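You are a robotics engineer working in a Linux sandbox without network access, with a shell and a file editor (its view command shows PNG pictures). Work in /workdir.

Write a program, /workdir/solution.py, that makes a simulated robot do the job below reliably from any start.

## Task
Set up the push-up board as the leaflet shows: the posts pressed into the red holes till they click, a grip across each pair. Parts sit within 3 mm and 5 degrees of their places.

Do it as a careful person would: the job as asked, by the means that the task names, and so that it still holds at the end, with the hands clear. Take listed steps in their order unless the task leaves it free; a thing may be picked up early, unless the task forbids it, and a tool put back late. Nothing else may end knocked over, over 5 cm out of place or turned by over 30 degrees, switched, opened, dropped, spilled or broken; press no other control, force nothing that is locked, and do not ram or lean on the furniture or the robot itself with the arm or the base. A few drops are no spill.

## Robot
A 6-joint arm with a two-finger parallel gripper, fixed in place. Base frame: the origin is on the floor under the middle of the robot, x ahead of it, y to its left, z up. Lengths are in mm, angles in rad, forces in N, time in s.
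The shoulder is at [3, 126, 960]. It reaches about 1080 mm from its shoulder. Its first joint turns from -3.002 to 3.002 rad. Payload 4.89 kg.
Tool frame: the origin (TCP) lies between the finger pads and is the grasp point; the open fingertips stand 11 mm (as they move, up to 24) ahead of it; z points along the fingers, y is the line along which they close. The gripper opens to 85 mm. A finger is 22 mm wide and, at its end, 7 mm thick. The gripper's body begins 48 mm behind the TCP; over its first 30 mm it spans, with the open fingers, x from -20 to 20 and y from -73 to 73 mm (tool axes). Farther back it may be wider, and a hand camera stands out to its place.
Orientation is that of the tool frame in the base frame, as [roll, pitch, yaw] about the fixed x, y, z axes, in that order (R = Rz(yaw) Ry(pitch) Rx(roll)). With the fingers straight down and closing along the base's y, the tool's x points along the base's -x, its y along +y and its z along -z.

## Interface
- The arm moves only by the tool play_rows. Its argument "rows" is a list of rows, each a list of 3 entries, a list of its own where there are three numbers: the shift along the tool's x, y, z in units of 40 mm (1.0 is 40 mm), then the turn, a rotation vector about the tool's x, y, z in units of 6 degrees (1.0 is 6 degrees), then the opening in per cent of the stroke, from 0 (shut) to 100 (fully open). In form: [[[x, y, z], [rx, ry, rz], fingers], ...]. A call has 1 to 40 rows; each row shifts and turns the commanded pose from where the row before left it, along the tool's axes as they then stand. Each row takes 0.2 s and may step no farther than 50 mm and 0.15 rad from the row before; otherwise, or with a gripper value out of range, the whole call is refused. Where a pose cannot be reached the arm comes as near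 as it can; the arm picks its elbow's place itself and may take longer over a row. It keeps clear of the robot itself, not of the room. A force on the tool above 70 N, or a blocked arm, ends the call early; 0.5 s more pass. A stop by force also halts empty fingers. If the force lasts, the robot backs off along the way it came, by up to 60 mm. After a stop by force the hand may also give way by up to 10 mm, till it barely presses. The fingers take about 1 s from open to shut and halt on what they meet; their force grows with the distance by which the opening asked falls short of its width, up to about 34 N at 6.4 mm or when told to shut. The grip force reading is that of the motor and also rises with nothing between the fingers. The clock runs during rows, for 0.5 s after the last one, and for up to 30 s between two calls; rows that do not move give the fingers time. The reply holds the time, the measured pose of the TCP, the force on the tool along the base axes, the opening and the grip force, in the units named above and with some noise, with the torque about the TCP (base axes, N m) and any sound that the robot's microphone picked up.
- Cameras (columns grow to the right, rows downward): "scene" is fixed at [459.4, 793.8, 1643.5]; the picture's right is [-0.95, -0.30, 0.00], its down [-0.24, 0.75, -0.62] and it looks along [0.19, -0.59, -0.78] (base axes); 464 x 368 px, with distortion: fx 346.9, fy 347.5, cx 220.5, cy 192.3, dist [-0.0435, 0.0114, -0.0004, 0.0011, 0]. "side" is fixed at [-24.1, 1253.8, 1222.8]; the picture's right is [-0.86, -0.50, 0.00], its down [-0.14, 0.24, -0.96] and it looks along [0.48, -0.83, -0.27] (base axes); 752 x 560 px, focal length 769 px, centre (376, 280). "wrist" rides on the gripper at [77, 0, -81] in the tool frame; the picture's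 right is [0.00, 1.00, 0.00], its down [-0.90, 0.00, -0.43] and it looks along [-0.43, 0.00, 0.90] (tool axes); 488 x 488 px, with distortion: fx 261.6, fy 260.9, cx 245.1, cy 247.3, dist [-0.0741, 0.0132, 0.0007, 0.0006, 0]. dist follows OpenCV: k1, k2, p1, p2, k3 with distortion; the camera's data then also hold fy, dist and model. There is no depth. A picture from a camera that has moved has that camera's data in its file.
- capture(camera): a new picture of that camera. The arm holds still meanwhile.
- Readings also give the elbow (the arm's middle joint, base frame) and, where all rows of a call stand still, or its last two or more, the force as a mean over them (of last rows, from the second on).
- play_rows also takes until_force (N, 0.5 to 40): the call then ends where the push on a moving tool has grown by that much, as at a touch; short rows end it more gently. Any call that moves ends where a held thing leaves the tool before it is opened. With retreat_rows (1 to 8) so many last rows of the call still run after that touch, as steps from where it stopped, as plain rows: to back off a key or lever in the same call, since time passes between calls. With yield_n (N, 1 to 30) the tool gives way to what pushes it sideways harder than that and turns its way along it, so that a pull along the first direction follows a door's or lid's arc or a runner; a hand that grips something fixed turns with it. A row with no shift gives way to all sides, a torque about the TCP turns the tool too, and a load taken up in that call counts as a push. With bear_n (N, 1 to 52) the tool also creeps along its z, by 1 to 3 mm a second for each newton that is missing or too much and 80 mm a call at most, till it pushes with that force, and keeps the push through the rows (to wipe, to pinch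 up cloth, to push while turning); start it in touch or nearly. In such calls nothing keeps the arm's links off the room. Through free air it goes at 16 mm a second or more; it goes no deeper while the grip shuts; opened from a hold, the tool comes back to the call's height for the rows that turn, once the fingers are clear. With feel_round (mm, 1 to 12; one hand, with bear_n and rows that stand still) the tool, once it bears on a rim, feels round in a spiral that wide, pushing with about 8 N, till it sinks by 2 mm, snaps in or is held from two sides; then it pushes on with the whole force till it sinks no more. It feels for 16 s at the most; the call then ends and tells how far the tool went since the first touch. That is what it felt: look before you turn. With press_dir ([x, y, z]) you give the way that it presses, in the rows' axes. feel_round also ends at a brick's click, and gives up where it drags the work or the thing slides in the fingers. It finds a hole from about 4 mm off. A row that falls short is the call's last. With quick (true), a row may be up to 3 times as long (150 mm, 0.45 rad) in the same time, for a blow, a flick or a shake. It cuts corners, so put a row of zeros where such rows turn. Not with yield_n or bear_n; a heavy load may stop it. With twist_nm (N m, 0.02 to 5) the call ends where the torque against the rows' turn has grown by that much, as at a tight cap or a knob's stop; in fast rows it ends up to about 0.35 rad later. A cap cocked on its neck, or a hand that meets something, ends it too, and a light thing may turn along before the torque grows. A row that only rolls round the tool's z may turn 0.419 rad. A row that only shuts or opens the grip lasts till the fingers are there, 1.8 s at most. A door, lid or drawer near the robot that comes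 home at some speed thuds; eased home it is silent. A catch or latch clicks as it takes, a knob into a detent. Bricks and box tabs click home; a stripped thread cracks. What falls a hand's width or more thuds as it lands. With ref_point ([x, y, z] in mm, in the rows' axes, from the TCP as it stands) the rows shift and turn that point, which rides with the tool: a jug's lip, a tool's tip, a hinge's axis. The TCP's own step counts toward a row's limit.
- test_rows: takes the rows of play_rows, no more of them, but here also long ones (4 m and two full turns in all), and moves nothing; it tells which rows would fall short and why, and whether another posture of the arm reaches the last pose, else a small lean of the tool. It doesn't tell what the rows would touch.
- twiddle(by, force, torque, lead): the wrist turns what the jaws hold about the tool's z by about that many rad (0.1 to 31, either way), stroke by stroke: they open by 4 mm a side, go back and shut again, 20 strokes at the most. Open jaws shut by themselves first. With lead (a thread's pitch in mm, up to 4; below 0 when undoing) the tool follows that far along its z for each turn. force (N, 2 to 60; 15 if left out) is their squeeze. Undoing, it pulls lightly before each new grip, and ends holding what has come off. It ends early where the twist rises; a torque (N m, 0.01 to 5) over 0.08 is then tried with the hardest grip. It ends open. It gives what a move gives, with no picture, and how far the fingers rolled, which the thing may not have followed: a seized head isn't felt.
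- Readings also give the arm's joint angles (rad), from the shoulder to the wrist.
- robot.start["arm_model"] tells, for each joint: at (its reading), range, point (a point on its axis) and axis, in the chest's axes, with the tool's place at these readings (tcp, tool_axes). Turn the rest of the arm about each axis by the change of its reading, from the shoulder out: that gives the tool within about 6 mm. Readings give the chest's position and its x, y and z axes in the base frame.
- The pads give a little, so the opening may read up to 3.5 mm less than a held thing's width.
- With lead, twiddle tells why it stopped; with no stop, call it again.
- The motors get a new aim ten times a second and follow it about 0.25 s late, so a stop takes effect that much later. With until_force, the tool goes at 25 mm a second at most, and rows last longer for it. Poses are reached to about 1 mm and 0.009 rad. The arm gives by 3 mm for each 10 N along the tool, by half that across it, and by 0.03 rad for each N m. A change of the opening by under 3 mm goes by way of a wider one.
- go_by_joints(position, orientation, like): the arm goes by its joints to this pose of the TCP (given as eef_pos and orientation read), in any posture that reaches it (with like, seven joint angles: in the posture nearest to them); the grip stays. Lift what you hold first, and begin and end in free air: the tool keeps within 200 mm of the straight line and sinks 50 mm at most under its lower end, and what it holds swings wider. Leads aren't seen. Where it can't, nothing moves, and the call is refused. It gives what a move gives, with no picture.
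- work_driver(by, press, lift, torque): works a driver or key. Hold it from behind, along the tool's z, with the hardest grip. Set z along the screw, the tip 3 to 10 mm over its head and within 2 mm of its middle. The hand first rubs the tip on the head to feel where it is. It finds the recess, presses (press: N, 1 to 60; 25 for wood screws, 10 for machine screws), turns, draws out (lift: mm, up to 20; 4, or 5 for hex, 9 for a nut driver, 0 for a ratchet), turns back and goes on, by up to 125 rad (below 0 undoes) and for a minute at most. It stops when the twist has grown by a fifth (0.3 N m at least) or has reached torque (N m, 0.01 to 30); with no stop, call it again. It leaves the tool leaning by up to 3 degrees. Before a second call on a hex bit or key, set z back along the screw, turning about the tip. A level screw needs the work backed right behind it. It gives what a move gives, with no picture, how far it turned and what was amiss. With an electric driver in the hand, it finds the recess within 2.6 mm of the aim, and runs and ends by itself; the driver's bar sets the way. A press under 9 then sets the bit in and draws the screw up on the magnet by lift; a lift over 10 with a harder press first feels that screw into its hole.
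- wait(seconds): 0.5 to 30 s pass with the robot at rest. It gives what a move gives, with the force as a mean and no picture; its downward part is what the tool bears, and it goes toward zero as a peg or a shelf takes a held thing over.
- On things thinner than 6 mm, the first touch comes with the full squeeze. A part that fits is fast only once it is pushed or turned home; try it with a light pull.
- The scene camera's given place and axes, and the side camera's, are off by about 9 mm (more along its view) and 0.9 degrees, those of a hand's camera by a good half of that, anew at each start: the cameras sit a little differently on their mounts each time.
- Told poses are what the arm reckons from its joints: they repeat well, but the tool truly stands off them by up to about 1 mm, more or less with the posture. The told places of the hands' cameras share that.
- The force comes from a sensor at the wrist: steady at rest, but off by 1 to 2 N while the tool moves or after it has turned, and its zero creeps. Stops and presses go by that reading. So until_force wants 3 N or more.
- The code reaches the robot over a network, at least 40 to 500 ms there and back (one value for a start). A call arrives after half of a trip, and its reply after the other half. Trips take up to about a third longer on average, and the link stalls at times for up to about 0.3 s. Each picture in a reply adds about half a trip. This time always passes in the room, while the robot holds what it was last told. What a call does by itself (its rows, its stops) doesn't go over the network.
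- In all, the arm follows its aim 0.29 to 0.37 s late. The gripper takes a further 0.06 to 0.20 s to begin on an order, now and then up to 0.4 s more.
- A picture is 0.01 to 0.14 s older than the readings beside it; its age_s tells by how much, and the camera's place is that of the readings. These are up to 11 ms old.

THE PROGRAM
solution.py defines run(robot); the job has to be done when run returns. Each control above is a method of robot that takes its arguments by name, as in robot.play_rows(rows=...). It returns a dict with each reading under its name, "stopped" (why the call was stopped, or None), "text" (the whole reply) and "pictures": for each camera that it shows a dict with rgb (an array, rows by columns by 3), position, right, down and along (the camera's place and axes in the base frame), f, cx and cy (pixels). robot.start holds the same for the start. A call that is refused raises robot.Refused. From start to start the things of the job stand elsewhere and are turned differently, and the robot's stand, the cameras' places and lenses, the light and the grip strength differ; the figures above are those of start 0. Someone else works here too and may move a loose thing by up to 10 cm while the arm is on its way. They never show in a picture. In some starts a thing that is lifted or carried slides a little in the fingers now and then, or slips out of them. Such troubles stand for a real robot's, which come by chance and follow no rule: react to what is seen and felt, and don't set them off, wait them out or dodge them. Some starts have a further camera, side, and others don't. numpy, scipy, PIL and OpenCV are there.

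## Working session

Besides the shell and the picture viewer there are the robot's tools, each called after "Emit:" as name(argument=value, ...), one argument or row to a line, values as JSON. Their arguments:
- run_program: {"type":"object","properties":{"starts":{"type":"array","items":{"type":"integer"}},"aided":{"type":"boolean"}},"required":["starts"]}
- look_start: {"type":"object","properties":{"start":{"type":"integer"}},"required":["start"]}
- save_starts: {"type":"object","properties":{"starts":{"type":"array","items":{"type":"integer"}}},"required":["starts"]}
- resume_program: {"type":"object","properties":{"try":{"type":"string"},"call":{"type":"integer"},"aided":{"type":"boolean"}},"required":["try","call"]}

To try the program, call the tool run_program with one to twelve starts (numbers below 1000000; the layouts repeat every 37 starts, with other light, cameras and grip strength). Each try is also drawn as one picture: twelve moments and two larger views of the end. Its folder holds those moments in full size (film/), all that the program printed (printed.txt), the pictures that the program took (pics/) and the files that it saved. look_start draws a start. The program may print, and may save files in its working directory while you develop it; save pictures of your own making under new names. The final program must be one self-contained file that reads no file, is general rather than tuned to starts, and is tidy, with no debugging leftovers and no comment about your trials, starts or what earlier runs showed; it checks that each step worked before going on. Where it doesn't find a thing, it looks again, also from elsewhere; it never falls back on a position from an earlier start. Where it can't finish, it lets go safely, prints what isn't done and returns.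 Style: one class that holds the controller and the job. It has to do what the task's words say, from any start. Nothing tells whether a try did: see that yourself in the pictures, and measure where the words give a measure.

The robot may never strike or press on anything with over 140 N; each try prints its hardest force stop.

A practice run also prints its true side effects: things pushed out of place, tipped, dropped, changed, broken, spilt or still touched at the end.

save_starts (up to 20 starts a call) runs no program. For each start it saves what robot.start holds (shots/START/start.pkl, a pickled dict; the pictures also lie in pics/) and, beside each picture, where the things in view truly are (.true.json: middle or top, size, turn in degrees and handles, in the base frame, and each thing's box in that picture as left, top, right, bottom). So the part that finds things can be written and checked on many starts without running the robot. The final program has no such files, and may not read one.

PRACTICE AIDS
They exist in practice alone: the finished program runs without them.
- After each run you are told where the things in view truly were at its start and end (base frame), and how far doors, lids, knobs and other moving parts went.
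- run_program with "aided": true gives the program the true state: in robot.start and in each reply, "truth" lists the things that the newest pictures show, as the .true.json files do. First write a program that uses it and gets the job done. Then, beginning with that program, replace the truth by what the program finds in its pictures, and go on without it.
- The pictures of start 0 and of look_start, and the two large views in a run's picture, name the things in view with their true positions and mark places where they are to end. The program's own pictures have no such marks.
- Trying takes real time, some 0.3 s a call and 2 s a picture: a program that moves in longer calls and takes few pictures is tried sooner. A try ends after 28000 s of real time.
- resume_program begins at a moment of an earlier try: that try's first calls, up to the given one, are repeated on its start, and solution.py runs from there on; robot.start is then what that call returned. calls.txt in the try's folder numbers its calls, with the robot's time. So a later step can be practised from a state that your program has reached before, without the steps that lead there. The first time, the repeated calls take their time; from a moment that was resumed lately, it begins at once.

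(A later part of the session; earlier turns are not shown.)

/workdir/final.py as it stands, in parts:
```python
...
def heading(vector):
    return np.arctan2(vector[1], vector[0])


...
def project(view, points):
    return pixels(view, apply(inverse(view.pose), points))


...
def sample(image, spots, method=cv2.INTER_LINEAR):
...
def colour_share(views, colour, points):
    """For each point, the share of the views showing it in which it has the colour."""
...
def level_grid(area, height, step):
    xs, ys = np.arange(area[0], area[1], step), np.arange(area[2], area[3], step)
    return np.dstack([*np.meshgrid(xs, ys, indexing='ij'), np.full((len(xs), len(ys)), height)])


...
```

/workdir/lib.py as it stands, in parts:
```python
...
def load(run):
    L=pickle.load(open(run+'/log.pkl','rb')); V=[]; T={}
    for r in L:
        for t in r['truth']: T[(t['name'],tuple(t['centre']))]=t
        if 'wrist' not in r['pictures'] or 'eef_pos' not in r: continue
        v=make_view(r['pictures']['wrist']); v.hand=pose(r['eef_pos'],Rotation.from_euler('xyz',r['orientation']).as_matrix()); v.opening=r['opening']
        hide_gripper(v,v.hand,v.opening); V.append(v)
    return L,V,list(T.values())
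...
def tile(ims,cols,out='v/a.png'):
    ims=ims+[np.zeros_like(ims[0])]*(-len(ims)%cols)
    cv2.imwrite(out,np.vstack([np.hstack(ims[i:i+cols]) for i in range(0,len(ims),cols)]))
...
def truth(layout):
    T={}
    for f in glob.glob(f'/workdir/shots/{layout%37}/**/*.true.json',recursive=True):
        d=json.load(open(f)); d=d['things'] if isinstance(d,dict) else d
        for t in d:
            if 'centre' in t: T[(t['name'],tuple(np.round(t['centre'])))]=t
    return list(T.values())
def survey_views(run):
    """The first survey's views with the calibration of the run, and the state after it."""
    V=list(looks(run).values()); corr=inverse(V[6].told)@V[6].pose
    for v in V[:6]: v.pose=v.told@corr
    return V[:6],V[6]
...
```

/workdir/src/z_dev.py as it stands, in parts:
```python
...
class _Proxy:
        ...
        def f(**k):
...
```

```bash
cd /workdir && cat src/c_vision.py
```

```text
# ---------------------------------------------------------------- pictures

def make_view(picture):
    """A picture with its camera, its sharp-edge gradients and a mask of what may be used."""
    rgb = np.ascontiguousarray(picture['rgb'][..., :3])
    axes = np.array([picture['right'], picture['down'], picture['along']], float).T
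    told = pose(picture['position'], Rotation.from_matrix(axes).as_matrix())
    tone = np.log(rgb.astype(np.float32) + 40)
    band = cv2.GaussianBlur(tone, (0, 0), 0.8) - 0.85 * cv2.GaussianBlur(tone, (0, 0), 2.4)
    slope = [cv2.Sobel(band, cv2.CV_32F, *order, scale=0.125) for order in ((1, 0), (0, 1))]
    noise = max(np.percentile(np.linalg.norm(np.dstack(slope), axis=2), 30), 0.002)
    return SimpleNamespace(
        rgb=rgb, told=told, pose=told, colours=None,
        slope=[s / np.float32(noise) for s in slope],
        focal=np.array([picture['f'], picture.get('fy', picture['f'])], float),
        centre=np.array([picture['cx'], picture['cy']], float),
        dist=np.asarray(picture.get('dist', np.zeros(5)), float),
        free=np.pad(np.ones(np.subtract(rgb.shape[:2], 8), np.uint8), 4))


def pixels(view, points):
    """Where points given in the camera's frame show; those far out of view land outside."""
    flat = points[..., :2] / np.maximum(points[..., 2:], 1e-3)
    x, y = flat[..., 0], flat[..., 1]
    r2 = np.minimum(x * x + y * y, 3.0)
    k1, k2, p1, p2, k3 = view.dist
    skew = np.stack([2 * p1 * x * y + p2 * (r2 + 2 * x * x),
                     2 * p2 * x * y + p1 * (r2 + 2 * y * y)], -1) * (r2 < 3)[..., None]
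    bent = flat * (1 + r2 * (k1 + r2 * (k2 + r2 * k3)))[..., None] + skew
    return np.clip(view.centre + view.focal * bent, -3000, 3000)


def project(view, points):
    return pixels(view, apply(inverse(view.pose), points))


def on_level(view, spots, height):
    """Where the rays through these pixels meet a level plane."""
    lens = np.array([[view.focal[0], 0, view.centre[0]], [0, view.focal[1], view.centre[1]], Z])
    flat = cv2.undistortPoints(np.asarray(spots, float).reshape(-1, 1, 2), lens, view.dist)[:, 0]
    rays = np.c_[flat, np.ones(len(flat))] @ view.pose[:3, :3].T
    eye = view.pose[:3, 3]
    return eye + rays * ((height - eye[2]) / np.minimum(rays[:, 2:], -1e-3))


def sample(image, spots, method=cv2.INTER_LINEAR):
    spots = np.asarray(spots, np.float32)
    if not spots.size:
        return np.zeros(spots.shape[:-1] + image.shape[2:], image.dtype)
    if spots.ndim == 2:
        return sample(image, spots[None], method)[0]
    return cv2.remap(image, spots[..., 0], spots[..., 1], method)


def cover(view, mask, points):
    """Clears the mask where the hull of these points shows."""
    points = apply(inverse(view.pose), points)
    points = ((points[:, None] * [[[[0.75]]], [[[1.0]]], [[[0.5]]]]
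               + points * [[[[0.25]]], [[[0.0]]], [[[0.5]]]]).reshape(-1, 3))
    points = points[points[:, 2] > 5]
    if len(points) > 2:
        cv2.fillConvexPoly(mask, cv2.convexHull(np.rint(pixels(view, points)).astype(np.int32)), 0)


def masked(view, outlines):
    """The view without what these sets of points hide."""
    copy = SimpleNamespace(**vars(view))
    copy.free = view.free.copy()
    for outline in outlines:
        cover(copy, copy.free, outline)
    return copy


def hide_gripper(view, hand, opening):
    gap, tip = opening / 2, fingertip(opening)
    parts = [box_corners((-11.5, gap - 0.3, tip - 39), (11, gap + 8, tip)),
             np.r_[box_corners((-9, gap + 5, tip - 8), (9, gap + 11, tip - 8)),
                   box_corners((-15, gap, tip - 55), (15, gap + 27, tip - 38))],
             np.r_[box_corners((-20, gap - 1, tip - 54), (20, gap + 30, tip - 40)),
                   box_corners((-20, 8, -75), (20, 75, -75))],
             box_corners((-20, 0, -80), (26, 36, -57))]
    for part, side in product(parts, (1, -1)):
        cover(view, view.free, apply(hand, part * [1, side, 1]))


def balanced(view):
    """The picture with the colour cast taken out, going by its bright, pale parts."""
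    rgb = cv2.GaussianBlur(view.rgb, (0, 0), 0.7).astype(np.float32) + 1
    values = rgb[view.free > 0][::7]
    values = values[values.min(1) > np.percentile(values.min(1), 80)]
    spread = np.ptp(values, axis=1) / values.max(1)
    white = np.median(values[spread <= np.median(spread)], axis=0)
    return rgb * np.clip(white.mean() / white, 0.8, 1.25) / white.mean()


def colour_mask(view, colour):
    if view.colours is None:
        hue, saturation, value = cv2.split(cv2.cvtColor(balanced(view), cv2.COLOR_RGB2HSV))
        vivid = (saturation > 0.33) & (value > 0.25)
        view.colours = {'red': vivid & ((hue < 16) | (hue > 340)),
                        'wood': vivid & (hue > 20) & (hue < 45) & (value > 0.45),
                        'yellow': vivid & (hue > 35) & (hue < 75) & (value > 0.55),
                        'blue': vivid & (hue > 185) & (hue < 240),
                        'grey': saturation < 0.42}
    return view.colours[colour] * view.free


def colour_share(views, colour, points):
    """For each point, the share of the views showing it in which it has the colour."""
    hits, looks = np.zeros((2,) + points.shape[:-1])
    for view in views:
        spots = project(view, points)
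        hits += sample(colour_mask(view, colour), spots, cv2.INTER_NEAREST)
        looks += sample(view.free, spots, cv2.INTER_NEAREST)
    return np.ma.masked_where(looks == 0, hits / np.maximum(looks, 1))


# ---------------------------------------------------------------- edge models
# Each takes the eye in the thing's frame and gives the visible edge points and their tangents.

def circle(centre, radius, angles):
    out = np.c_[np.cos(angles), np.sin(angles), np.zeros(len(angles))]
    return centre + radius * out, np.c_[-out[:, 1], out[:, 0], out[:, 2]]


def segment(start, end, spacing):
    start, end = np.asarray(start, float), np.asarray(end, float)
    count = max(int(np.linalg.norm(end - start) / spacing), 1)
    shares = (np.arange(count)[:, None] + 0.5) / count
    return start + shares * (end - start), np.tile(unit(end - start), (count, 1))


def gather(edges, eye=None, inside=None):
    """Joins edges, leaving out the points that the thing itself hides."""
    points, tangents = (np.concatenate(part) for part in zip(*edges))
    if inside is None:
        return points, tangents
    steps = np.array([2.5, 5, 8, 12, 17, 23, 31, 42, 56, 75])[:, None, None]
    seen = ~inside(points + steps * unit(eye - points)).any(0)
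    return points[seen], tangents[seen]


def inside_post(points):
    radius = np.interp(points[..., 2], *POST_PROFILE.T, left=0, right=0)
    return np.hypot(points[..., 0], points[..., 1]) < radius - 0.4


def post_edges(eye):
    toward, distance = heading(eye), np.hypot(eye[0], eye[1])
    edges = []
    for index, count in ((0, 12), (3, 24), (6, 32), (9, 12)):
        height, radius = POST_PROFILE[index]
        edges.append(circle(height * Z, radius, np.arange(count) * 2 * np.pi / count))
    if eye[2] - POST_LENGTH > 1.2 * distance:
        height, radius = POST_PROFILE[8]
        edges.append(circle(height * Z, radius, toward + np.pi + np.linspace(-1.3, 1.3, 7)))
    for index, side in product((1, 3, 5, 7), (1, -1)):
        (low, radius), (high, _) = POST_PROFILE[index:index + 2]
        if distance > 1.3 * radius:
            angle = toward + side * np.arccos(radius / distance)
            out = radius * np.array([np.cos(angle), np.sin(angle), 0])
            slant = distance / np.hypot(distance, eye[2] - low)
            edges.append(segment(out + low * Z, out + high * Z, 3.2 / max(slant, 0.2)))
    return gather(edges, eye, inside_post)


def inside_grip(points):
    folded = np.concatenate([np.abs(points[..., :1]), points[..., 1:]], -1)
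    return np.any([box_distance(folded - box[:3], box[3:6] - box[6]) < box[6] - 0.3
                   for box in GRIP_BOXES], axis=0)


def grip_edges(eye):
    boxes = np.r_[GRIP_BOXES, GRIP_BOXES[:2] * [-1, 1, 1, 1, 1, 1, 1]]
    edges = []
    for along, first, second in product(range(3), (1, -1), (1, -1)):
        line, one, other = np.roll(np.eye(3), -along, axis=0) * [[1], [first], [second]]
        halves = boxes[:, 3:6] - boxes[:, 6:]
        centres = boxes[:, :3] + (one + other) * halves
        outs = unit(np.cross(line, centres - eye))
        centres += boxes[:, 6:] * outs * np.sign(outs @ one)[:, None]
        for index in np.flatnonzero((outs @ one) * (outs @ other) > 0):
            reach = line * halves[index]
            edges.append(segment(centres[index] - reach, centres[index] + reach, 3.5))
    return gather(edges, eye, inside_grip)


def board_edges(eye):
    angles = np.linspace(0.55, 2 * np.pi - 0.55, 30)
    return gather([circle(ring, RING_RADIUS, heading(RINGS[index ^ 1] - ring) + angles)
                   for index, ring in enumerate(RINGS)])


def leaflet_sheet():
    """The printed sheet's frame within the leaflet's: x to the left, y up the slope."""
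    slope = np.sin(LEAFLET_LEAN) * X + np.cos(LEAFLET_LEAN) * Z
    return pose(rotation=np.c_[Y, slope, np.cross(Y, slope)])


def leaflet_edges(eye):
    side, top = LEAFLET_WIDTH / 2, LEAFLET_LENGTH
    lines = [(-side, 0, side, 0), (-side, top, side, top), (-side, 0, -side, top),
             (side, 0, side, top), (-202, 143, 202, 143), (-202, 276, 202, 276),
             (101, 8, 101, 276), (0, 143, 0, 276), (-101, 143, -101, 276), (-51, 8, -51, 143),
             (-57, 44, -196, 44), (-57, 91, -196, 91), (-57, 44, -57, 91), (-196, 44, -196, 91)]
    sheet = leaflet_sheet()
    return gather([segment(*apply(sheet, [(a, b, 0), (c, d, 0)]), 16) for a, b, c, d in lines])


def leaflet_hull(leaflet):
    side = LEAFLET_WIDTH / 2
    corners = np.r_[apply(leaflet_sheet(), [(side, LEAFLET_LENGTH, 0), (-side, LEAFLET_LENGTH, 0)]),
                    box_corners((0, -side, 0), (LEAFLET_DEPTH, side, 0))[::2]]
    return apply(leaflet, corners)


# ---------------------------------------------------------------- matching

def match_edges(view, seen_as, edges, reach):
    """Seeks the model's edges across their length, up to `reach` pixels off.

    seen_as is the thing's pose in the camera's frame. Gives the model's points, the edges'
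    normals, the pixels found, how far off they lie and how sure each find is (0 to 1).
    """
    points, tangents = edges(inverse(seen_as)[:3, 3])
    spots = pixels(view, apply(seen_as, points))
    usable = sample(view.free, spots, cv2.INTER_NEAREST) > 0
    if usable.sum() < 4:
        return None
    points, tangents, spots = points[usable], tangents[usable], spots[usable]
    along = unit(pixels(view, apply(seen_as, points + 0.2 * tangents)) - spots)
    normals = along[:, ::-1] * [1, -1]
    offsets = np.arange(-reach - 0.5, reach + 0.51, 0.5)
    lines = spots[:, None] + offsets[:, None] * normals[:, None]
    dx, dy = (sum(sample(slope, lines + shift * along[:, None], cv2.INTER_CUBIC)
                  for shift in (-1.2, 0, 1.2)) / 3 for slope in view.slope)
    across, lengthwise = (np.linalg.norm(dx * way[:, :1, None] + dy * way[:, 1:, None], axis=2)
                          for way in (normals, along))
    before, here, after = across[:, :-2], across[:, 1:-1], across[:, 2:]
    strength = np.maximum(here - 1.5 * lengthwise[:, 1:-1], 0)
    sure = (here >= before) * (here >= after) * strength ** 2 / (strength ** 2 + 2.0)
    sure *= here > 0.35 * maximum_filter(across, (1, 11))[:, 1:-1]
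    merit = sure * (strength + 1) ** 0.2 * np.exp(-0.5 * (offsets[1:-1] / reach) ** 2)
    best = (np.arange(len(points)), merit.argmax(1))
    bend = np.minimum(before[best] - 2 * here[best] + after[best], -1e-6)
    off = offsets[1:-1][best[1]] + np.clip(0.25 * (before[best] - after[best]) / bend, -0.3, 0.3)
    return SimpleNamespace(points=points, tangents=tangents, normals=normals, off=off, sure=sure[best],
                           found=spots + off[:, None] * normals)


def fit_edges(views, edges, seen_as, spread, reaches, values=None):
    """Fits parameters, expected within `spread` of zero, to the edges in the views."""
    spread = np.asarray(spread, float)
    values = np.zeros(len(spread)) if values is None else values
    for reach in reaches:
        normal, pull = np.eye(len(spread)), -values / spread
        for view in views:
            match = match_edges(view, seen_as(values, view), edges, reach)
            if match is None:
                continue
            trials = values + np.r_[np.zeros((1, len(spread))), np.diag(spread * 1e-3)]
            misses = np.array([((pixels(view, apply(seen_as(trial, view), match.points))
                                 - match.found) * match.normals).sum(1) for trial in trials])
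            slopes = (misses[1:] - misses[0]) / 1e-3
            weights = match.sure / (1 + (misses[0] / (0.35 * reach)) ** 2) ** 2
            normal += (slopes * weights) @ slopes.T
            pull -= (slopes * weights) @ misses[0]
        values = values + spread * np.linalg.solve(normal, pull)
    return values


def support(views, edges, frame, axis=X):
    """The share of the model's visible edges that the views bear out, and their number.

    The edges along the axis and those across it count alike, however many there are of each.
    """
    borne, counts = np.zeros((2, 2))
    for view in views:
        match = match_edges(view, inverse(view.pose) @ frame, edges, 2.0)
        if match is not None:
            group = (np.abs(match.tangents @ axis) > 0.7).astype(int)
            borne += np.bincount(group, match.sure * np.exp(-0.5 * (match.off / 0.9) ** 2), 2)
            counts += np.bincount(group, minlength=2)
    return np.sqrt(np.prod(borne / (counts + 4))), counts.sum()


def fit_pose(views, edges, frame, spread, about=None, reaches=(5, 4, 3, 2, 2, 1.5)):
    """Refines a pose; spread is that of its shift and turn along the axes of `about`."""
    about = pose(frame[:3, 3]) if about is None else about
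    local, spread = inverse(about) @ frame, np.asarray(spread, float)
    free = np.eye(6)[spread > 0]

    def moved(values):
        change = values @ free
        return about @ pose(change[:3], change[3:]) @ local

    return moved(fit_edges(views, edges, lambda values, view: inverse(view.pose) @ moved(values),
                           spread[spread > 0], reaches))


def level_grid(area, height, step):
    xs, ys = np.arange(area[0], area[1], step), np.arange(area[2], area[3], step)
    return np.dstack([*np.meshgrid(xs, ys, indexing='ij'), np.full((len(xs), len(ys)), height)])


def edge_field(view, area, height, step, blur):
    """Edge directions (as doubled angles) and the view's mask, both laid onto a level plane."""
    tensor = ((view.slope[0] + 1j * view.slope[1]) ** 2).sum(2)
    energy = cv2.GaussianBlur(np.abs(tensor).astype(np.float32), (0, 0), 1.3)
    field = tensor / (np.maximum(np.abs(tensor), 1.3 * energy) + 3.0) * view.free
    field = cv2.GaussianBlur(np.dstack([field.real, field.imag]).astype(np.float32), (0, 0), blur)
    spots = project(view, level_grid(area, height, step))
    field = sample(field, spots) @ [1, 1j]
    way = np.sqrt(field)
    way = sum(factor * (way.real * change[..., 0] + way.imag * change[..., 1])
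              for factor, change in zip((1, 1j), np.gradient(spots, axis=(0, 1))))
    field = np.abs(field) * np.exp(2j * np.angle(way))
    return field.astype(np.complex64), sample(view.free, spots, cv2.INTER_NEAREST)


def scan(views, edges, stances, area, level, count, step=4.0, blur=1.2):
    """The best poses in the area for a thing in any of the stances, its edges near this level."""
    grain, border, cell = 1.5, 450.0, 25
    wide = np.add(area, [-border, border, -border, border])
    fields = [edge_field(view, wide, level, grain, blur) for view in views]
    places = level_grid(area, 0.0, step)
    scores = np.zeros((len(stances),) + places.shape[:2])
    for i, j in product(*(range(0, size, cell) for size in places.shape[:2])):
        patch = places[i:i + cell, j:j + cell]
        middle = patch.mean((0, 1))
        shifts = patch[:, 0, 0] - middle[0], patch[0, :, 1] - middle[1]
        probes = patch[::4, ::4].reshape(-1, 3) + level * Z
        showing = [(view, field) for view, field in zip(views, fields)
                   if sample(view.free, project(view, probes), cv2.INTER_NEAREST).any()]
        for index, stance in enumerate(stances):
            frame = pose(middle) @ stance
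            total, number = np.zeros((2,) + patch.shape[:2])
            for view, (field, usable) in showing:
                eye = view.pose[:3, 3]
                points, tangents = edges(apply(inverse(frame), eye))
                rays, tangents = apply(frame, points) - eye, tangents @ frame[:3, :3].T
                scale = (level - eye[2]) / np.minimum(rays[:, 2], -1)
                ways = (tangents - rays * tangents[:, 2:] / np.minimum(rays[:, 2:], -1)) @ [1, 1j, 0]
                rows, columns = (np.clip(np.rint(
                    (eye[k] + scale[:, None] * (rays[:, k:k + 1] + shifts[k]) - wide[2 * k]) / grain
                ), 0, field.shape[k] - 1).astype(np.int32) for k in (0, 1))
                flat = (rows[:, :, None] * field.shape[1] + columns[:, None]).reshape(-1, total.size)
                wanted = -np.exp(-2j * np.angle(ways)).astype(np.complex64)
                total += (wanted @ field.take(flat)).real.reshape(total.shape)
                number += usable.take(flat).sum(0).reshape(total.shape)
            scores[index, i:i + cell, j:j + cell] = total / (number + 60)
    best = scores.max(0)
    peaks = np.argwhere(best == maximum_filter(best, 5))
    peaks = peaks[np.argsort(-best[tuple(peaks.T)])[:count]]
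    return [pose(places[i, j]) @ stances[scores[:, i, j].argmax()] for i, j in peaks]


def spot_board(view, height):
    """The board's rough pose from the holes in its coloured rings, and how many agree."""
    holes = []
    for colour in sorted(set(RING_COLOURS)):
        contours, nesting = cv2.findContours(colour_mask(view, colour), cv2.RETR_CCOMP,
                                             cv2.CHAIN_APPROX_NONE)
        for contour, links in zip(contours, nesting[0] if contours else []):
            if links[3] >= 0 and len(contour) >= 6:
                shape = cv2.moments(on_level(view, contour, height)[:, :2].astype(np.float32))
                if 0.35 < shape['m00'] / (np.pi * HOLE_RADIUS ** 2) < 2.2:
                    holes.append((colour, complex(shape['m10'], shape['m01']) / shape['m00']))
    model = RINGS @ [1, 1j, 0]
    pairs = np.array([(ring, spot) for ring, name in zip(model, RING_COLOURS)
                      for colour, spot in holes if colour == name]).reshape(-1, 2)
    best = np.zeros(len(pairs), bool)
    for (ring, spot), (ring2, spot2) in product(pairs, pairs):
        if abs(ring2 - ring) > 100 and abs(abs((spot2 - spot) / (ring2 - ring)) - 1) < 0.12:
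            factor = (spot2 - spot) / (ring2 - ring)
            agree = np.abs(spot + factor * (pairs[:, 0] - ring) - pairs[:, 1]) < 9
            best = agree if agree.sum() > best.sum() else best
    if best.sum() < 5:
        return None, 0
    rings, spots = pairs[best].T
    angle = np.angle(np.vdot(rings - rings.mean(), spots - spots.mean()))
    middle = spots.mean() - np.exp(1j * angle) * rings.mean()
    return pose((middle.real, middle.imag, height), angle * Z), best.sum()


def calibrate(views, board):
    """The hand camera's true place on its mount and the board's pose, from several views."""
    def seen_as(values, view):
        return (inverse(view.told @ pose(values[:3], values[3:6]))
                @ board @ pose(values[6:9], values[9] * Z))

    sightings = []
    for view in views:
        rough = spot_board(view, board[2, 3])[0]
        if rough is not None:
            spots = project(view, apply(fit_pose([view], board_edges, rough, [6] * 3 + [0.02] * 3), RINGS))
            shown = sample(view.free, spots, cv2.INTER_NEAREST) > 0
            sightings.append((view, RINGS[shown], spots[shown]))
    spread = np.array([3, 3, 6, 0.01, 0.01, 0.01, 30, 30, 10, 0.05])
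    values = least_squares(lambda values: np.concatenate(
        [values / spread] + [(pixels(view, apply(seen_as(values, view), rings)) - spots).ravel()
                             for view, rings, spots in sightings]),
        np.zeros(len(spread)), loss='soft_l1', x_scale=spread).x
    values = fit_edges(views, board_edges, seen_as, spread, (3, 2, 2, 1.5), values)
    return pose(values[:3], values[3:6]), board @ pose(values[6:9], values[9] * Z)


def spot_grips(view, height):
    """Rough poses of grips, from red patches of the size of a grip's bar."""
    red = cv2.morphologyEx(colour_mask(view, 'red'), cv2.MORPH_OPEN, np.ones((3, 3)))
    found = []
    for contour in cv2.findContours(red, cv2.RETR_EXTERNAL, cv2.CHAIN_APPROX_NONE)[0]:
        outline = on_level(view, contour, height)[:, :2].astype(np.float32)
        shape = cv2.moments(outline)
        if 1100 < shape['m00'] < 4500 and shape['m00'] > 0.8 * cv2.contourArea(cv2.convexHull(outline)):
            angle = 0.5 * np.arctan2(2 * shape['mu11'], shape['mu20'] - shape['mu02'])
            found.append(pose((shape['m10'] / shape['m00'], shape['m01'] / shape['m00'], height), angle * Z))
    return found


def table_edges(views, board):
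    """The table top's front edge and its two ends, as (x, low y, high y)."""
    middle, step = board[:3, 3], 2.0
    area = np.add(middle[[0, 0, 1, 1]], [-450, 250, -900, 700])
    hull = apply(board, box_corners(-BOARD_SIZE / 2 - 10, BOARD_SIZE / 2 + 10) - BOARD_SIZE[2] / 2 * Z)
    field, looks = np.sum([edge_field(masked(view, [hull]), area, middle[2] - BOARD_SIZE[2], step, 1)
                           for view in views], 0).real
    grid = level_grid(area, middle[2], step) - middle
    limits = []
    for axis, side in ((0, -1), (1, -1), (1, 1)):
        near = np.abs(grid[..., 1 - axis]) < (400, 190)[axis]
        straightness = (1, -1)[axis] * (field * near).sum(1 - axis) / ((looks * near).sum(1 - axis) + 50)
        outward = side * grid[..., axis].mean(1 - axis)
        straightness[outward < BOARD_SIZE[axis] / 2] = 0
        limits.append(middle[axis] + side * outward[straightness >= 0.85 * straightness.max()].max())
    return tuple(limits)


def spot_rack(views, area, height):
    """The wooden rack's pose and half size, or None."""
    grid = level_grid(area, height, 2.0)
    wood = (colour_share(views, 'wood', grid).filled(0) > 0.55).astype(np.uint8)
    wood = cv2.morphologyEx(cv2.morphologyEx(wood, cv2.MORPH_OPEN, np.ones((3, 3))),
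                            cv2.MORPH_CLOSE, np.ones((15, 15)))
    contours = cv2.findContours(wood, cv2.RETR_EXTERNAL, cv2.CHAIN_APPROX_NONE)[0]
    for contour in sorted(contours, key=cv2.contourArea, reverse=True):
        outline = grid[contour[:, 0, 1], contour[:, 0, 0], :2].astype(np.float32)
        middle, size, angle = cv2.minAreaRect(outline)
        if 30 < min(size) < 75 and max(size) > 120:
            return pose((*middle, height), np.radians(angle) * Z), np.array(size) / 2 + 1
    return None
```

```bash
cd /workdir && cat > t26.py <<'E'
from lib import *
for run in sorted(glob.glob('runs/01[056]_*')):
    n=int(run.split('start')[1])
    R=pickle.load(open(run+'/rec.pkl','rb')); r=[x for x in R if x['rack'] is not None]
    tr=[t for t in truth(n) if 'rack' in t['name'] or 'tray' in t['name'] or 'holder' in t['name']]
    print(run[5:], (r[2]['rack'][0][:3,3].round(), round(np.degrees(heading(r[2]['rack'][0][:3,0]))), r[2]['rack'][1].round()) if len(r)>2 else None, [(t['name'],t['centre'],t.get('size'),t.get('turn')) for t in tr][:1])
print({t['name'] for n in range(37) for t in truth(n)})
E
python3 t26.py
```

```text
010_start0 (array([708., 537., 756.]), 90, array([ 24., 118.])) []
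010_start1 (array([676., 588., 757.]), 90, array([23., 74.])) []
010_start10 (array([575., 587., 755.]), 90, array([25., 86.])) []
010_start12 (array([622., 538., 756.]), 90, array([ 23., 130.])) []
010_start13 (array([658., 439., 756.]), 0, array([119.,  24.])) []
010_start2 (array([669., 488., 756.]), 90, array([ 23., 130.])) []
010_start3 (array([521., 590., 756.]), 90, array([ 24., 130.])) []
010_start4 (array([621., 438., 756.]), 90, array([ 23., 130.])) []
010_start5 (array([571., 537., 757.]), 0, array([130.,  23.])) []
010_start7 (array([670., 487., 757.]), 90, array([ 23., 130.])) []
010_start8 (array([575., 490., 759.]), 1, array([85., 25.])) []
010_start9 (array([608., 537., 756.]), 0, array([118.,  24.])) []
015_start0 None []
015_start1 (array([679., 590., 758.]), 90, array([24., 73.])) []
015_start11 (array([508., 441., 757.]), 90, array([ 24., 120.])) []
015_start15 (array([572., 491., 757.]), 0, array([131.,  24.])) []
015_start17 (array([722., 588., 759.]), 0, array([132.,  24.])) []
015_start18 (array([723., 489., 753.]), 90, array([ 24., 129.])) []
015_start20 (array([658., 539., 755.]), 90, array([ 24., 119.])) []
015_start21 (array([520., 591., 758.]), 90, array([ 24., 131.])) []
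015_start23 (array([609., 636., 755.]), 90, array([ 24., 119.])) []
015_start26 (array([508., 490., 757.]), 0, array([119.,  24.])) []
015_start6 (array([560., 541., 759.]), 90, array([ 23., 122.])) []
015_start9 (array([610., 540., 757.]), 90, array([ 24., 121.])) []
016_start1 (array([678., 591., 759.]), 90, array([24., 73.])) []
016_start15 (array([571., 490., 756.]), 90, array([ 24., 130.])) []
016_start18 (array([725., 488., 753.]), 90, array([ 24., 128.])) []
016_start24 (array([525., 488., 757.]), 90, array([25., 85.])) []
016_start25 (array([669., 542., 760.]), 90, array([ 24., 129.])) []
016_start27 (array([570., 488., 755.]), 0, array([130.,  24.])) []
016_start28 (array([619., 537., 754.]), 90, array([ 23., 131.])) []
016_start29 (array([556., 587., 752.]), 0, array([117.,  24.])) []
016_start30 (array([657., 540., 756.]), 90, array([ 24., 118.])) []
016_start31 (array([676., 540., 758.]), 90, array([24., 87.])) []
016_start6 (array([568., 539., 759.]), 90, array([ 24., 130.])) []
016_start9 (array([610., 539., 757.]), 90, array([ 25., 121.])) []
{'push-up board', 'light switch rocker', 'handle post', 'handle grip', 'leaflet'}
```

```bash
cd /workdir && cat > t27.py <<'E'
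from lib import *
ims=[]
for run in ('016_start24','016_start1','015_start0','010_start8','010_start10','016_start31','016_start30','016_start27'):
    V,v=survey_views(run); r=v.r
    front,low,high=r.limits; th=r.board[2,3]-24
    grid=level_grid((front+10,front+520,high-220,high+10),th+16,2.0)
    sh=colour_share(V,'wood',grid).filled(0)
    top=np.zeros(grid.shape[:2]+(3,)); n=np.zeros(grid.shape[:2])
    for w in V:
        s=project(w,grid); f=sample(w.free,s,cv2.INTER_NEAREST); top+=sample(w.rgb,s)*f[...,None]; n+=f
    top=(top/np.maximum(n,1)[...,None]).astype(np.uint8)[...,::-1]
    im=np.hstack([top,np.dstack([(sh*255).astype(np.uint8)]*3)])
    ims.append(cv2.resize(im,None,fx=1.5,fy=1.5)); print(run,r.rack)
tile(ims,4)
E
python3 t27.py | grep -v '^  '
```

```text
016_start24 (array([[  0.        ,  -1.        ,   0.        , 524.89587402],
016_start1 (array([[  0.        ,  -1.        ,   0.        , 678.31921387],
015_start0 None
010_start8 (array([[  0.99980782,  -0.01960407,   0.        , 575.07226562],
010_start10 (array([[  0.        ,  -1.        ,   0.        , 574.55859375],
016_start31 (array([[  0.        ,  -1.        ,   0.        , 676.25152588],
016_start30 (array([[  0.        ,  -1.        ,   0.        , 656.9541626 ],
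016_start27 (array([[  1.        ,   0.        ,   0.        , 570.0524292 ],Traceback (most recent call last):
  File "/workdir/t27.py", line 14, in <module>
    tile(ims,4)
    ~~~~^^^^^^^
  File "/workdir/lib.py", line 41, in tile
    cv2.imwrite(out,np.vstack([np.hstack(ims[i:i+cols]) for i in range(0,len(ims),cols)]))
                               ~~~~~~~~~^^^^^^^^^^^^^^^
    return _nx.concatenate(arrs, 1, dtype=dtype, casting=casting)
           ~~~~~~~~~~~~~~~^^^^^^^^^^^^^^^^^^^^^^^^^^^^^^^^^^^^^^^
ValueError: all the input array dimensions except for the concatenation axis must match exactly, but along dimension 0, the array at index 0 has size 382 and the array at index 2 has size 384
```

View /workdir/v/a.png

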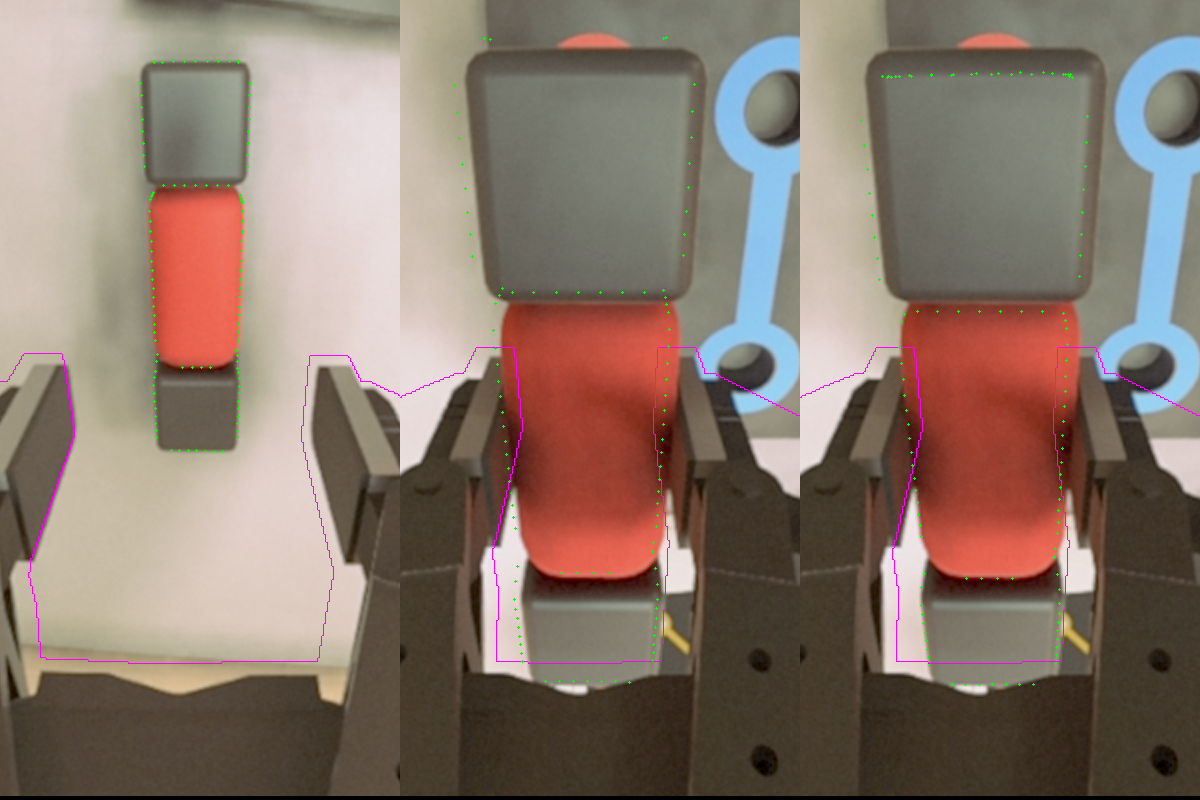

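```bash
cd /workdir && sed -i 's/cv2.resize(im,None,fx=1.5,fy=1.5)/cv2.resize(im,(345,382))/' t27.py && python3 t27.py >/dev/null
```

```text
(no output)
```

View /workdir/v/a.png

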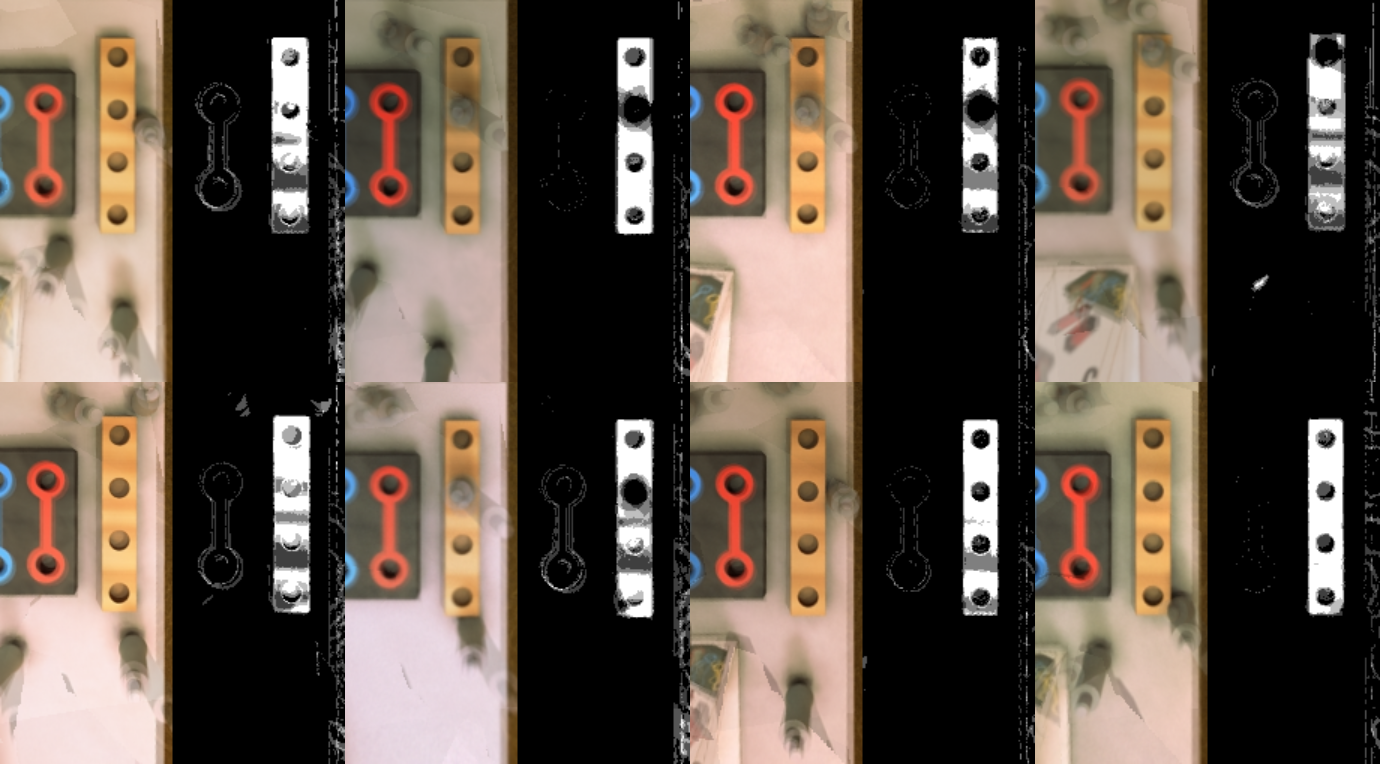

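```bash
cd /workdir && ex(){ awk -v a="#$2 " -v b="#$3 " 'index($0,a){p=1} p{print} index($0,b){exit}' runs/$1/dev.txt | sed 's/the force on the tool changed.*/FORCE/' | cut -c1-200; }; grep find_parts runs/016_start25/dev.txt | cut -c1-400;  ex 016_start25 47 64; echo; ex 016_start9 66 104
```

```text
find_parts [14.0s] grip [ 865.  -110.6  757.5] ax[ 0.99  0.12 -0.  ] s0.84 | grip [ 834.8 -265.1  756. ] ax[ 0.79  0.62 -0.01] s0.81 | post [843.7 474.7 782.7] ax[-0.01  0.    1.  ] s0.70 | post [532.5 297.4 783.4] ax[0.01 0.01 1.  ] s0.66 | post [748.  579.  783.6] ax[-0.01 -0.    1.  ] s0.66 | post [537.4 384.4 783.4] ax[0.01 0.   1.  ] s0.60
  #47 t119.8 n23  [835.6, -264.8, 863.3] F[0.3, 0.4, -2.0] w56.4 g0.1
  #48 capture 
check_part [0.1s] grip [ 835.6 -264.4  756.9] ax[ 0.78  0.62 -0.  ] s0.84
  #49 t125.0 n12 {'until_force': 8} [836.1, -264.2, 767.7] F[0.2, 0.1, 0.4] w56.4 g0.1
  #50 capture 
check_part [0.1s] grip [ 835.6 -264.1  757. ] ax[ 0.79  0.62 -0.  ] s0.69
  #51 t127.3 n2  [836.1, -264.2, 767.9] F[-0.3, 0.0, 0.3] w34.0 g31.2
take [0.3s] held grip [ 0.3  0.  10.9] ax[-1.  0.  0.] s1.00
route [0.2s] [ 836. -264.  845.] [725.  52. 845.] [725.  52. 815.] [679. 443. 884.]
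  #52 t129.1 n2 {'until_force': 6} [836.1, -264.1, 780.1] F[0.3, -0.2, -1.2] w34.0 g30.5
  #53 t132.5 n8 {'until_force': 6} [820.1, -218.1, 778.4] F[-0.3, -0.1, -0.1] w34.0 g31.0
  #54 t137.4 n8 {'until_force': 6} [793.7, -143.6, 829.0] F[-0.4, 0.1, -1.1] w34.0 g31.6
  #55 t141.6 n8 {'until_force': 6} [767.0, -69.3, 813.3] F[-0.1, 0.0, -0.5] w34.0 g30.9
  #56 t144.3 n8 {'until_force': 6} [754.2, -34.0, 806.4] F[0.2, 0.9, 3.2] w34.0 g30.9 stopped in row 5: FORCE
!! left grip: stopped in row 5: FORCE 
  #57 t145.4 n1  [754.6, -34.3, 806.4] F[-0.4, 0.7, 4.6] w34.0 g30.7
  #58 t146.8 n3  [754.6, -34.1, 819.1] F[-0.5, 0.2, -1.0] w34.0 g31.3
  #59 capture [('grip', 753, -35, 794, 0)]
check_held [2.4s] grip [ 1.7 -0.  24.5] ax[-1.  0.  0.] s0.74
route [0.1s] [695. 347. 828.] [695. 347. 898.] [681. 443. 898.]
  #60 t150.9 n1 {'until_force': 6} [754.6, -34.1, 819.0] F[-0.1, 0.1, -0.9] w34.0 g30.0
  #61 t154.9 n8 {'until_force': 6} [742.9, 44.1, 819.4] F[-0.1, -0.5, -0.7] w34.0 g30.8
  #62 t158.9 n8 {'until_force': 6} [730.9, 121.9, 819.9] F[0.3, -0.3, -0.8] w34.0 g30.4
  #63 t163.0 n8 {'until_force': 6} [718.3, 200.7, 820.5] F[0.0, -0.2, -0.9] w34.0 g30.7
  #64 t167.2 n8 {'until_force': 6} [706.5, 278.7, 820.1] F[0.0, 0.0, -0.4] w34.0 g30.9

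  #66 t156.1 n4  [629.9, 442.1, 889.7] F[-0.2, -0.2, -0.8] w44.4 g0.1
  #67 capture [('grip', 629, 443, 836, 0)]
check_board [0.0s] d[-0.1  0.1  0.2] [  0.91 112.  ]
check_seated [0.1s] grip [629.6 442.4 835.5] ax[ 1.   -0.    0.01] s0.73 off [-0.2  0.2 -1.6]
work_on [2.3s] === left grip done True
choose_grasp [0.8s] post [791.3 476.3 782.4] ax[-0.01  0.    1.  ] s0.69 cost 2 open 56.0 pointing [ 0.01 -0.   -1.  ]
route [0.0s] 3
  #68 t160.5 n13  [790.8, 477.3, 861.2] F[-0.3, 1.0, -0.9] w56.4 g0.0
  #69 capture 
check_part [0.0s] post [790.9 477.5 782.3] ax[-0.  0.  1.] s0.63
  #70 t164.2 n9 {'until_force': 8} [791.7, 477.8, 790.7] F[0.4, -1.0, 0.1] w56.4 g0.0
  #71 capture [('flet', 1134, 200, 873, 0)]
check_part [0.0s] post [791.  478.  782.2] ax[0. 0. 1.] s0.64
  #72 t166.0 n2  [791.7, 477.8, 790.8] F[-0.1, -0.8, 0.1] w36.9 g22.5
take [0.1s] held post [0.3 0.  8.6] ax[-0.01  0.   -1.  ] s1.00
route [0.0s] [685. -43. 839.]
  #73 t167.4 n2 {'until_force': 6} [791.7, 477.8, 801.2] F[0.4, 1.2, -1.4] w36.9 g22.8
  #74 t171.3 n8 {'until_force': 6} [775.2, 400.5, 801.9] F[0.6, -0.5, 0.3] w35.1 g22.7
!! far right post: the post has slid in the fingers 
  #75 t172.2 n1  [775.2, 400.5, 801.9] F[0.5, -0.7, 0.4] w35.1 g23.1
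  #76 t173.6 n3  [774.9, 400.6, 817.1] F[-0.5, -1.3, -0.2] w35.1 g22.6
  #77 capture [('post', 776, 402, 799, 1)]
check_held [1.1s] post [-2.5  0.1 18.1] ax[ 0.01  0.01 -1.  ] s0.55
route [0.0s] [720. 332. 848.] [682. -43. 848.]
  #78 t175.9 n1 {'until_force': 6} [775.1, 400.6, 812.0] F[0.8, -0.1, 1.0] w35.1 g22.7
  #79 t180.5 n8 {'until_force': 6} [725.7, 339.8, 836.0] F[-0.7, 0.4, -1.7] w34.8 g22.6
  #80 t184.4 n8 {'until_force': 6} [712.9, 262.4, 836.0] F[-0.1, -0.3, 0.1] w34.8 g23.0
  #81 t188.4 n8 {'until_force': 6} [705.0, 183.9, 836.3] F[0.5, -0.4, 0.0] w34.8 g23.2
  #82 t192.3 n8 {'until_force': 6} [697.2, 105.0, 836.7] F[-0.7, 0.2, -0.2] w34.8 g23.2
  #83 t196.2 n8 {'until_force': 6} [689.2, 26.1, 837.2] F[0.0, 0.3, -0.8] w34.8 g22.7
  #84 t199.9 n7 {'until_force': 6} [682.3, -43.3, 849.6] F[0.4, -0.7, 0.0] w34.8 g22.5
  #85 capture [('post', 684, -43, 829, 1)]
check_held [0.1s] post [-2.7  0.1 22.1] ax[ 0.02  0.02 -1.  ] s0.50
check_board [0.0s] d[ 0.8 -0.1 -0. ] [  0.88 131.  ]
line_up [0.4s] home [683.2 -43.2 812.3]
  #86 t201.3 n2  [683.2, -42.5, 835.5] F[0.4, -1.1, 0.6] w34.8 g22.7
  #87 t203.2 n8 {'until_force': 12} [683.3, -43.1, 821.6] F[-0.2, -0.1, 1.5] w33.6 g22.4 heard: snap stopped in row 7: FORCE
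  #88 t220.2 n3 {'bear_n': 10, 'feel_round': 4, 'press_dir': [-0.02099845653403382, -0.020586658017174533, 0.9995675336538661]} [673.7, -46.9, 819.5] F[8.5, 0.1, 7.5] w33.6 g22.7 the tool went since t
  #89 t221.4 n4 {'until_force': 12} [673.6, -46.9, 818.4] F[2.2, -0.1, -0.4] w33.6 g23.2 stopped in row 3: FORCE
  #90 t222.7 n3  [673.4, -45.3, 838.1] F[0.3, 4.5, -8.8] w33.6 g22.4
!! far right post: the post stopped 6 mm short of its seat 
  #91 t223.7 n1  [674.0, -45.7, 838.1] F[-0.3, 4.8, -8.0] w33.6 g22.6
  #92 t225.0 n3  [673.5, -45.7, 853.1] F[-0.4, 4.7, -9.6] w33.9 g22.6
  #93 capture [('grip', 630, 442, 838, 4), ('post', 575, 440, 792, 4), ('post', 676, -46, 824, 4), ('post', 685, 438, 792, 4), ('oard', 625, 195, 770, 4)]
check_held [1.1s] post [-4.1 -1.6 31.7] ax[ 0.08  0.02 -1.  ] s0.36
route [0.0s] [683. -42. 862.]
  #94 t227.2 n1 {'until_force': 6} [673.9, -46.0, 850.5] F[-0.2, 2.5, -7.1] w33.9 g22.5
  #95 t228.6 n2 {'until_force': 6} [683.1, -42.7, 865.4] F[-1.1, 2.2, -9.4] w34.5 g22.4
  #96 capture [('grip', 632, 445, 839, 5), ('post', 576, 441, 793, 5), ('post', 685, -43, 835, 5), ('post', 686, 441, 793, 5), ('oard', 630, 195, 776, 5)]
check_held [1.0s] post [-4.6 -0.5 31.1] ax[ 0.1   0.03 -0.99] s0.41
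!! far right post: the board is not where it was seen post [791.  478.  782.2] ax[0. 0. 1.] s0.64
  #97 t230.6 n1  [683.6, -43.5, 868.0] F[-0.4, -1.0, -1.2] w33.6 g23.3
  #98 t231.9 n3  [683.8, -43.4, 880.2] F[0.4, 0.0, -0.6] w33.6 g23.1
  #99 capture [('grip', 631, 436, 836, 0), ('post', 576, 436, 790, 0), ('post', 685, -43, 849, 1), ('post', 686, 436, 790, 0), ('oard', 631, 193, 752, 0)]
check_held [0.1s] post [-4.5 -0.5 32. ] ax[ 0.1   0.01 -1.  ] s0.58
  #100 capture 
route [0.0s] [ 570. -131. 1069.]
  #101 t234.6 n6  [569.6, -130.5, 1068.9] F[0.1, -0.3, -0.1] w0.0 g18.7 heard: thud stopped in row 6: the held thing left the tool; the commanded pose is now the measured one
!! far right post: stopped in row 6: the held thing left the tool 
  #102 t235.5 n1  [569.7, -130.4, 1068.9] F[0.2, -0.2, -0.4] w0.0 g18.5
  #103 t237.2 n2  [569.7, -130.4, 1068.9] F[0.0, 0.1, -0.7] w43.5 g0.0
  #104 capture [('post', 680, -236, 758, 93)]
```

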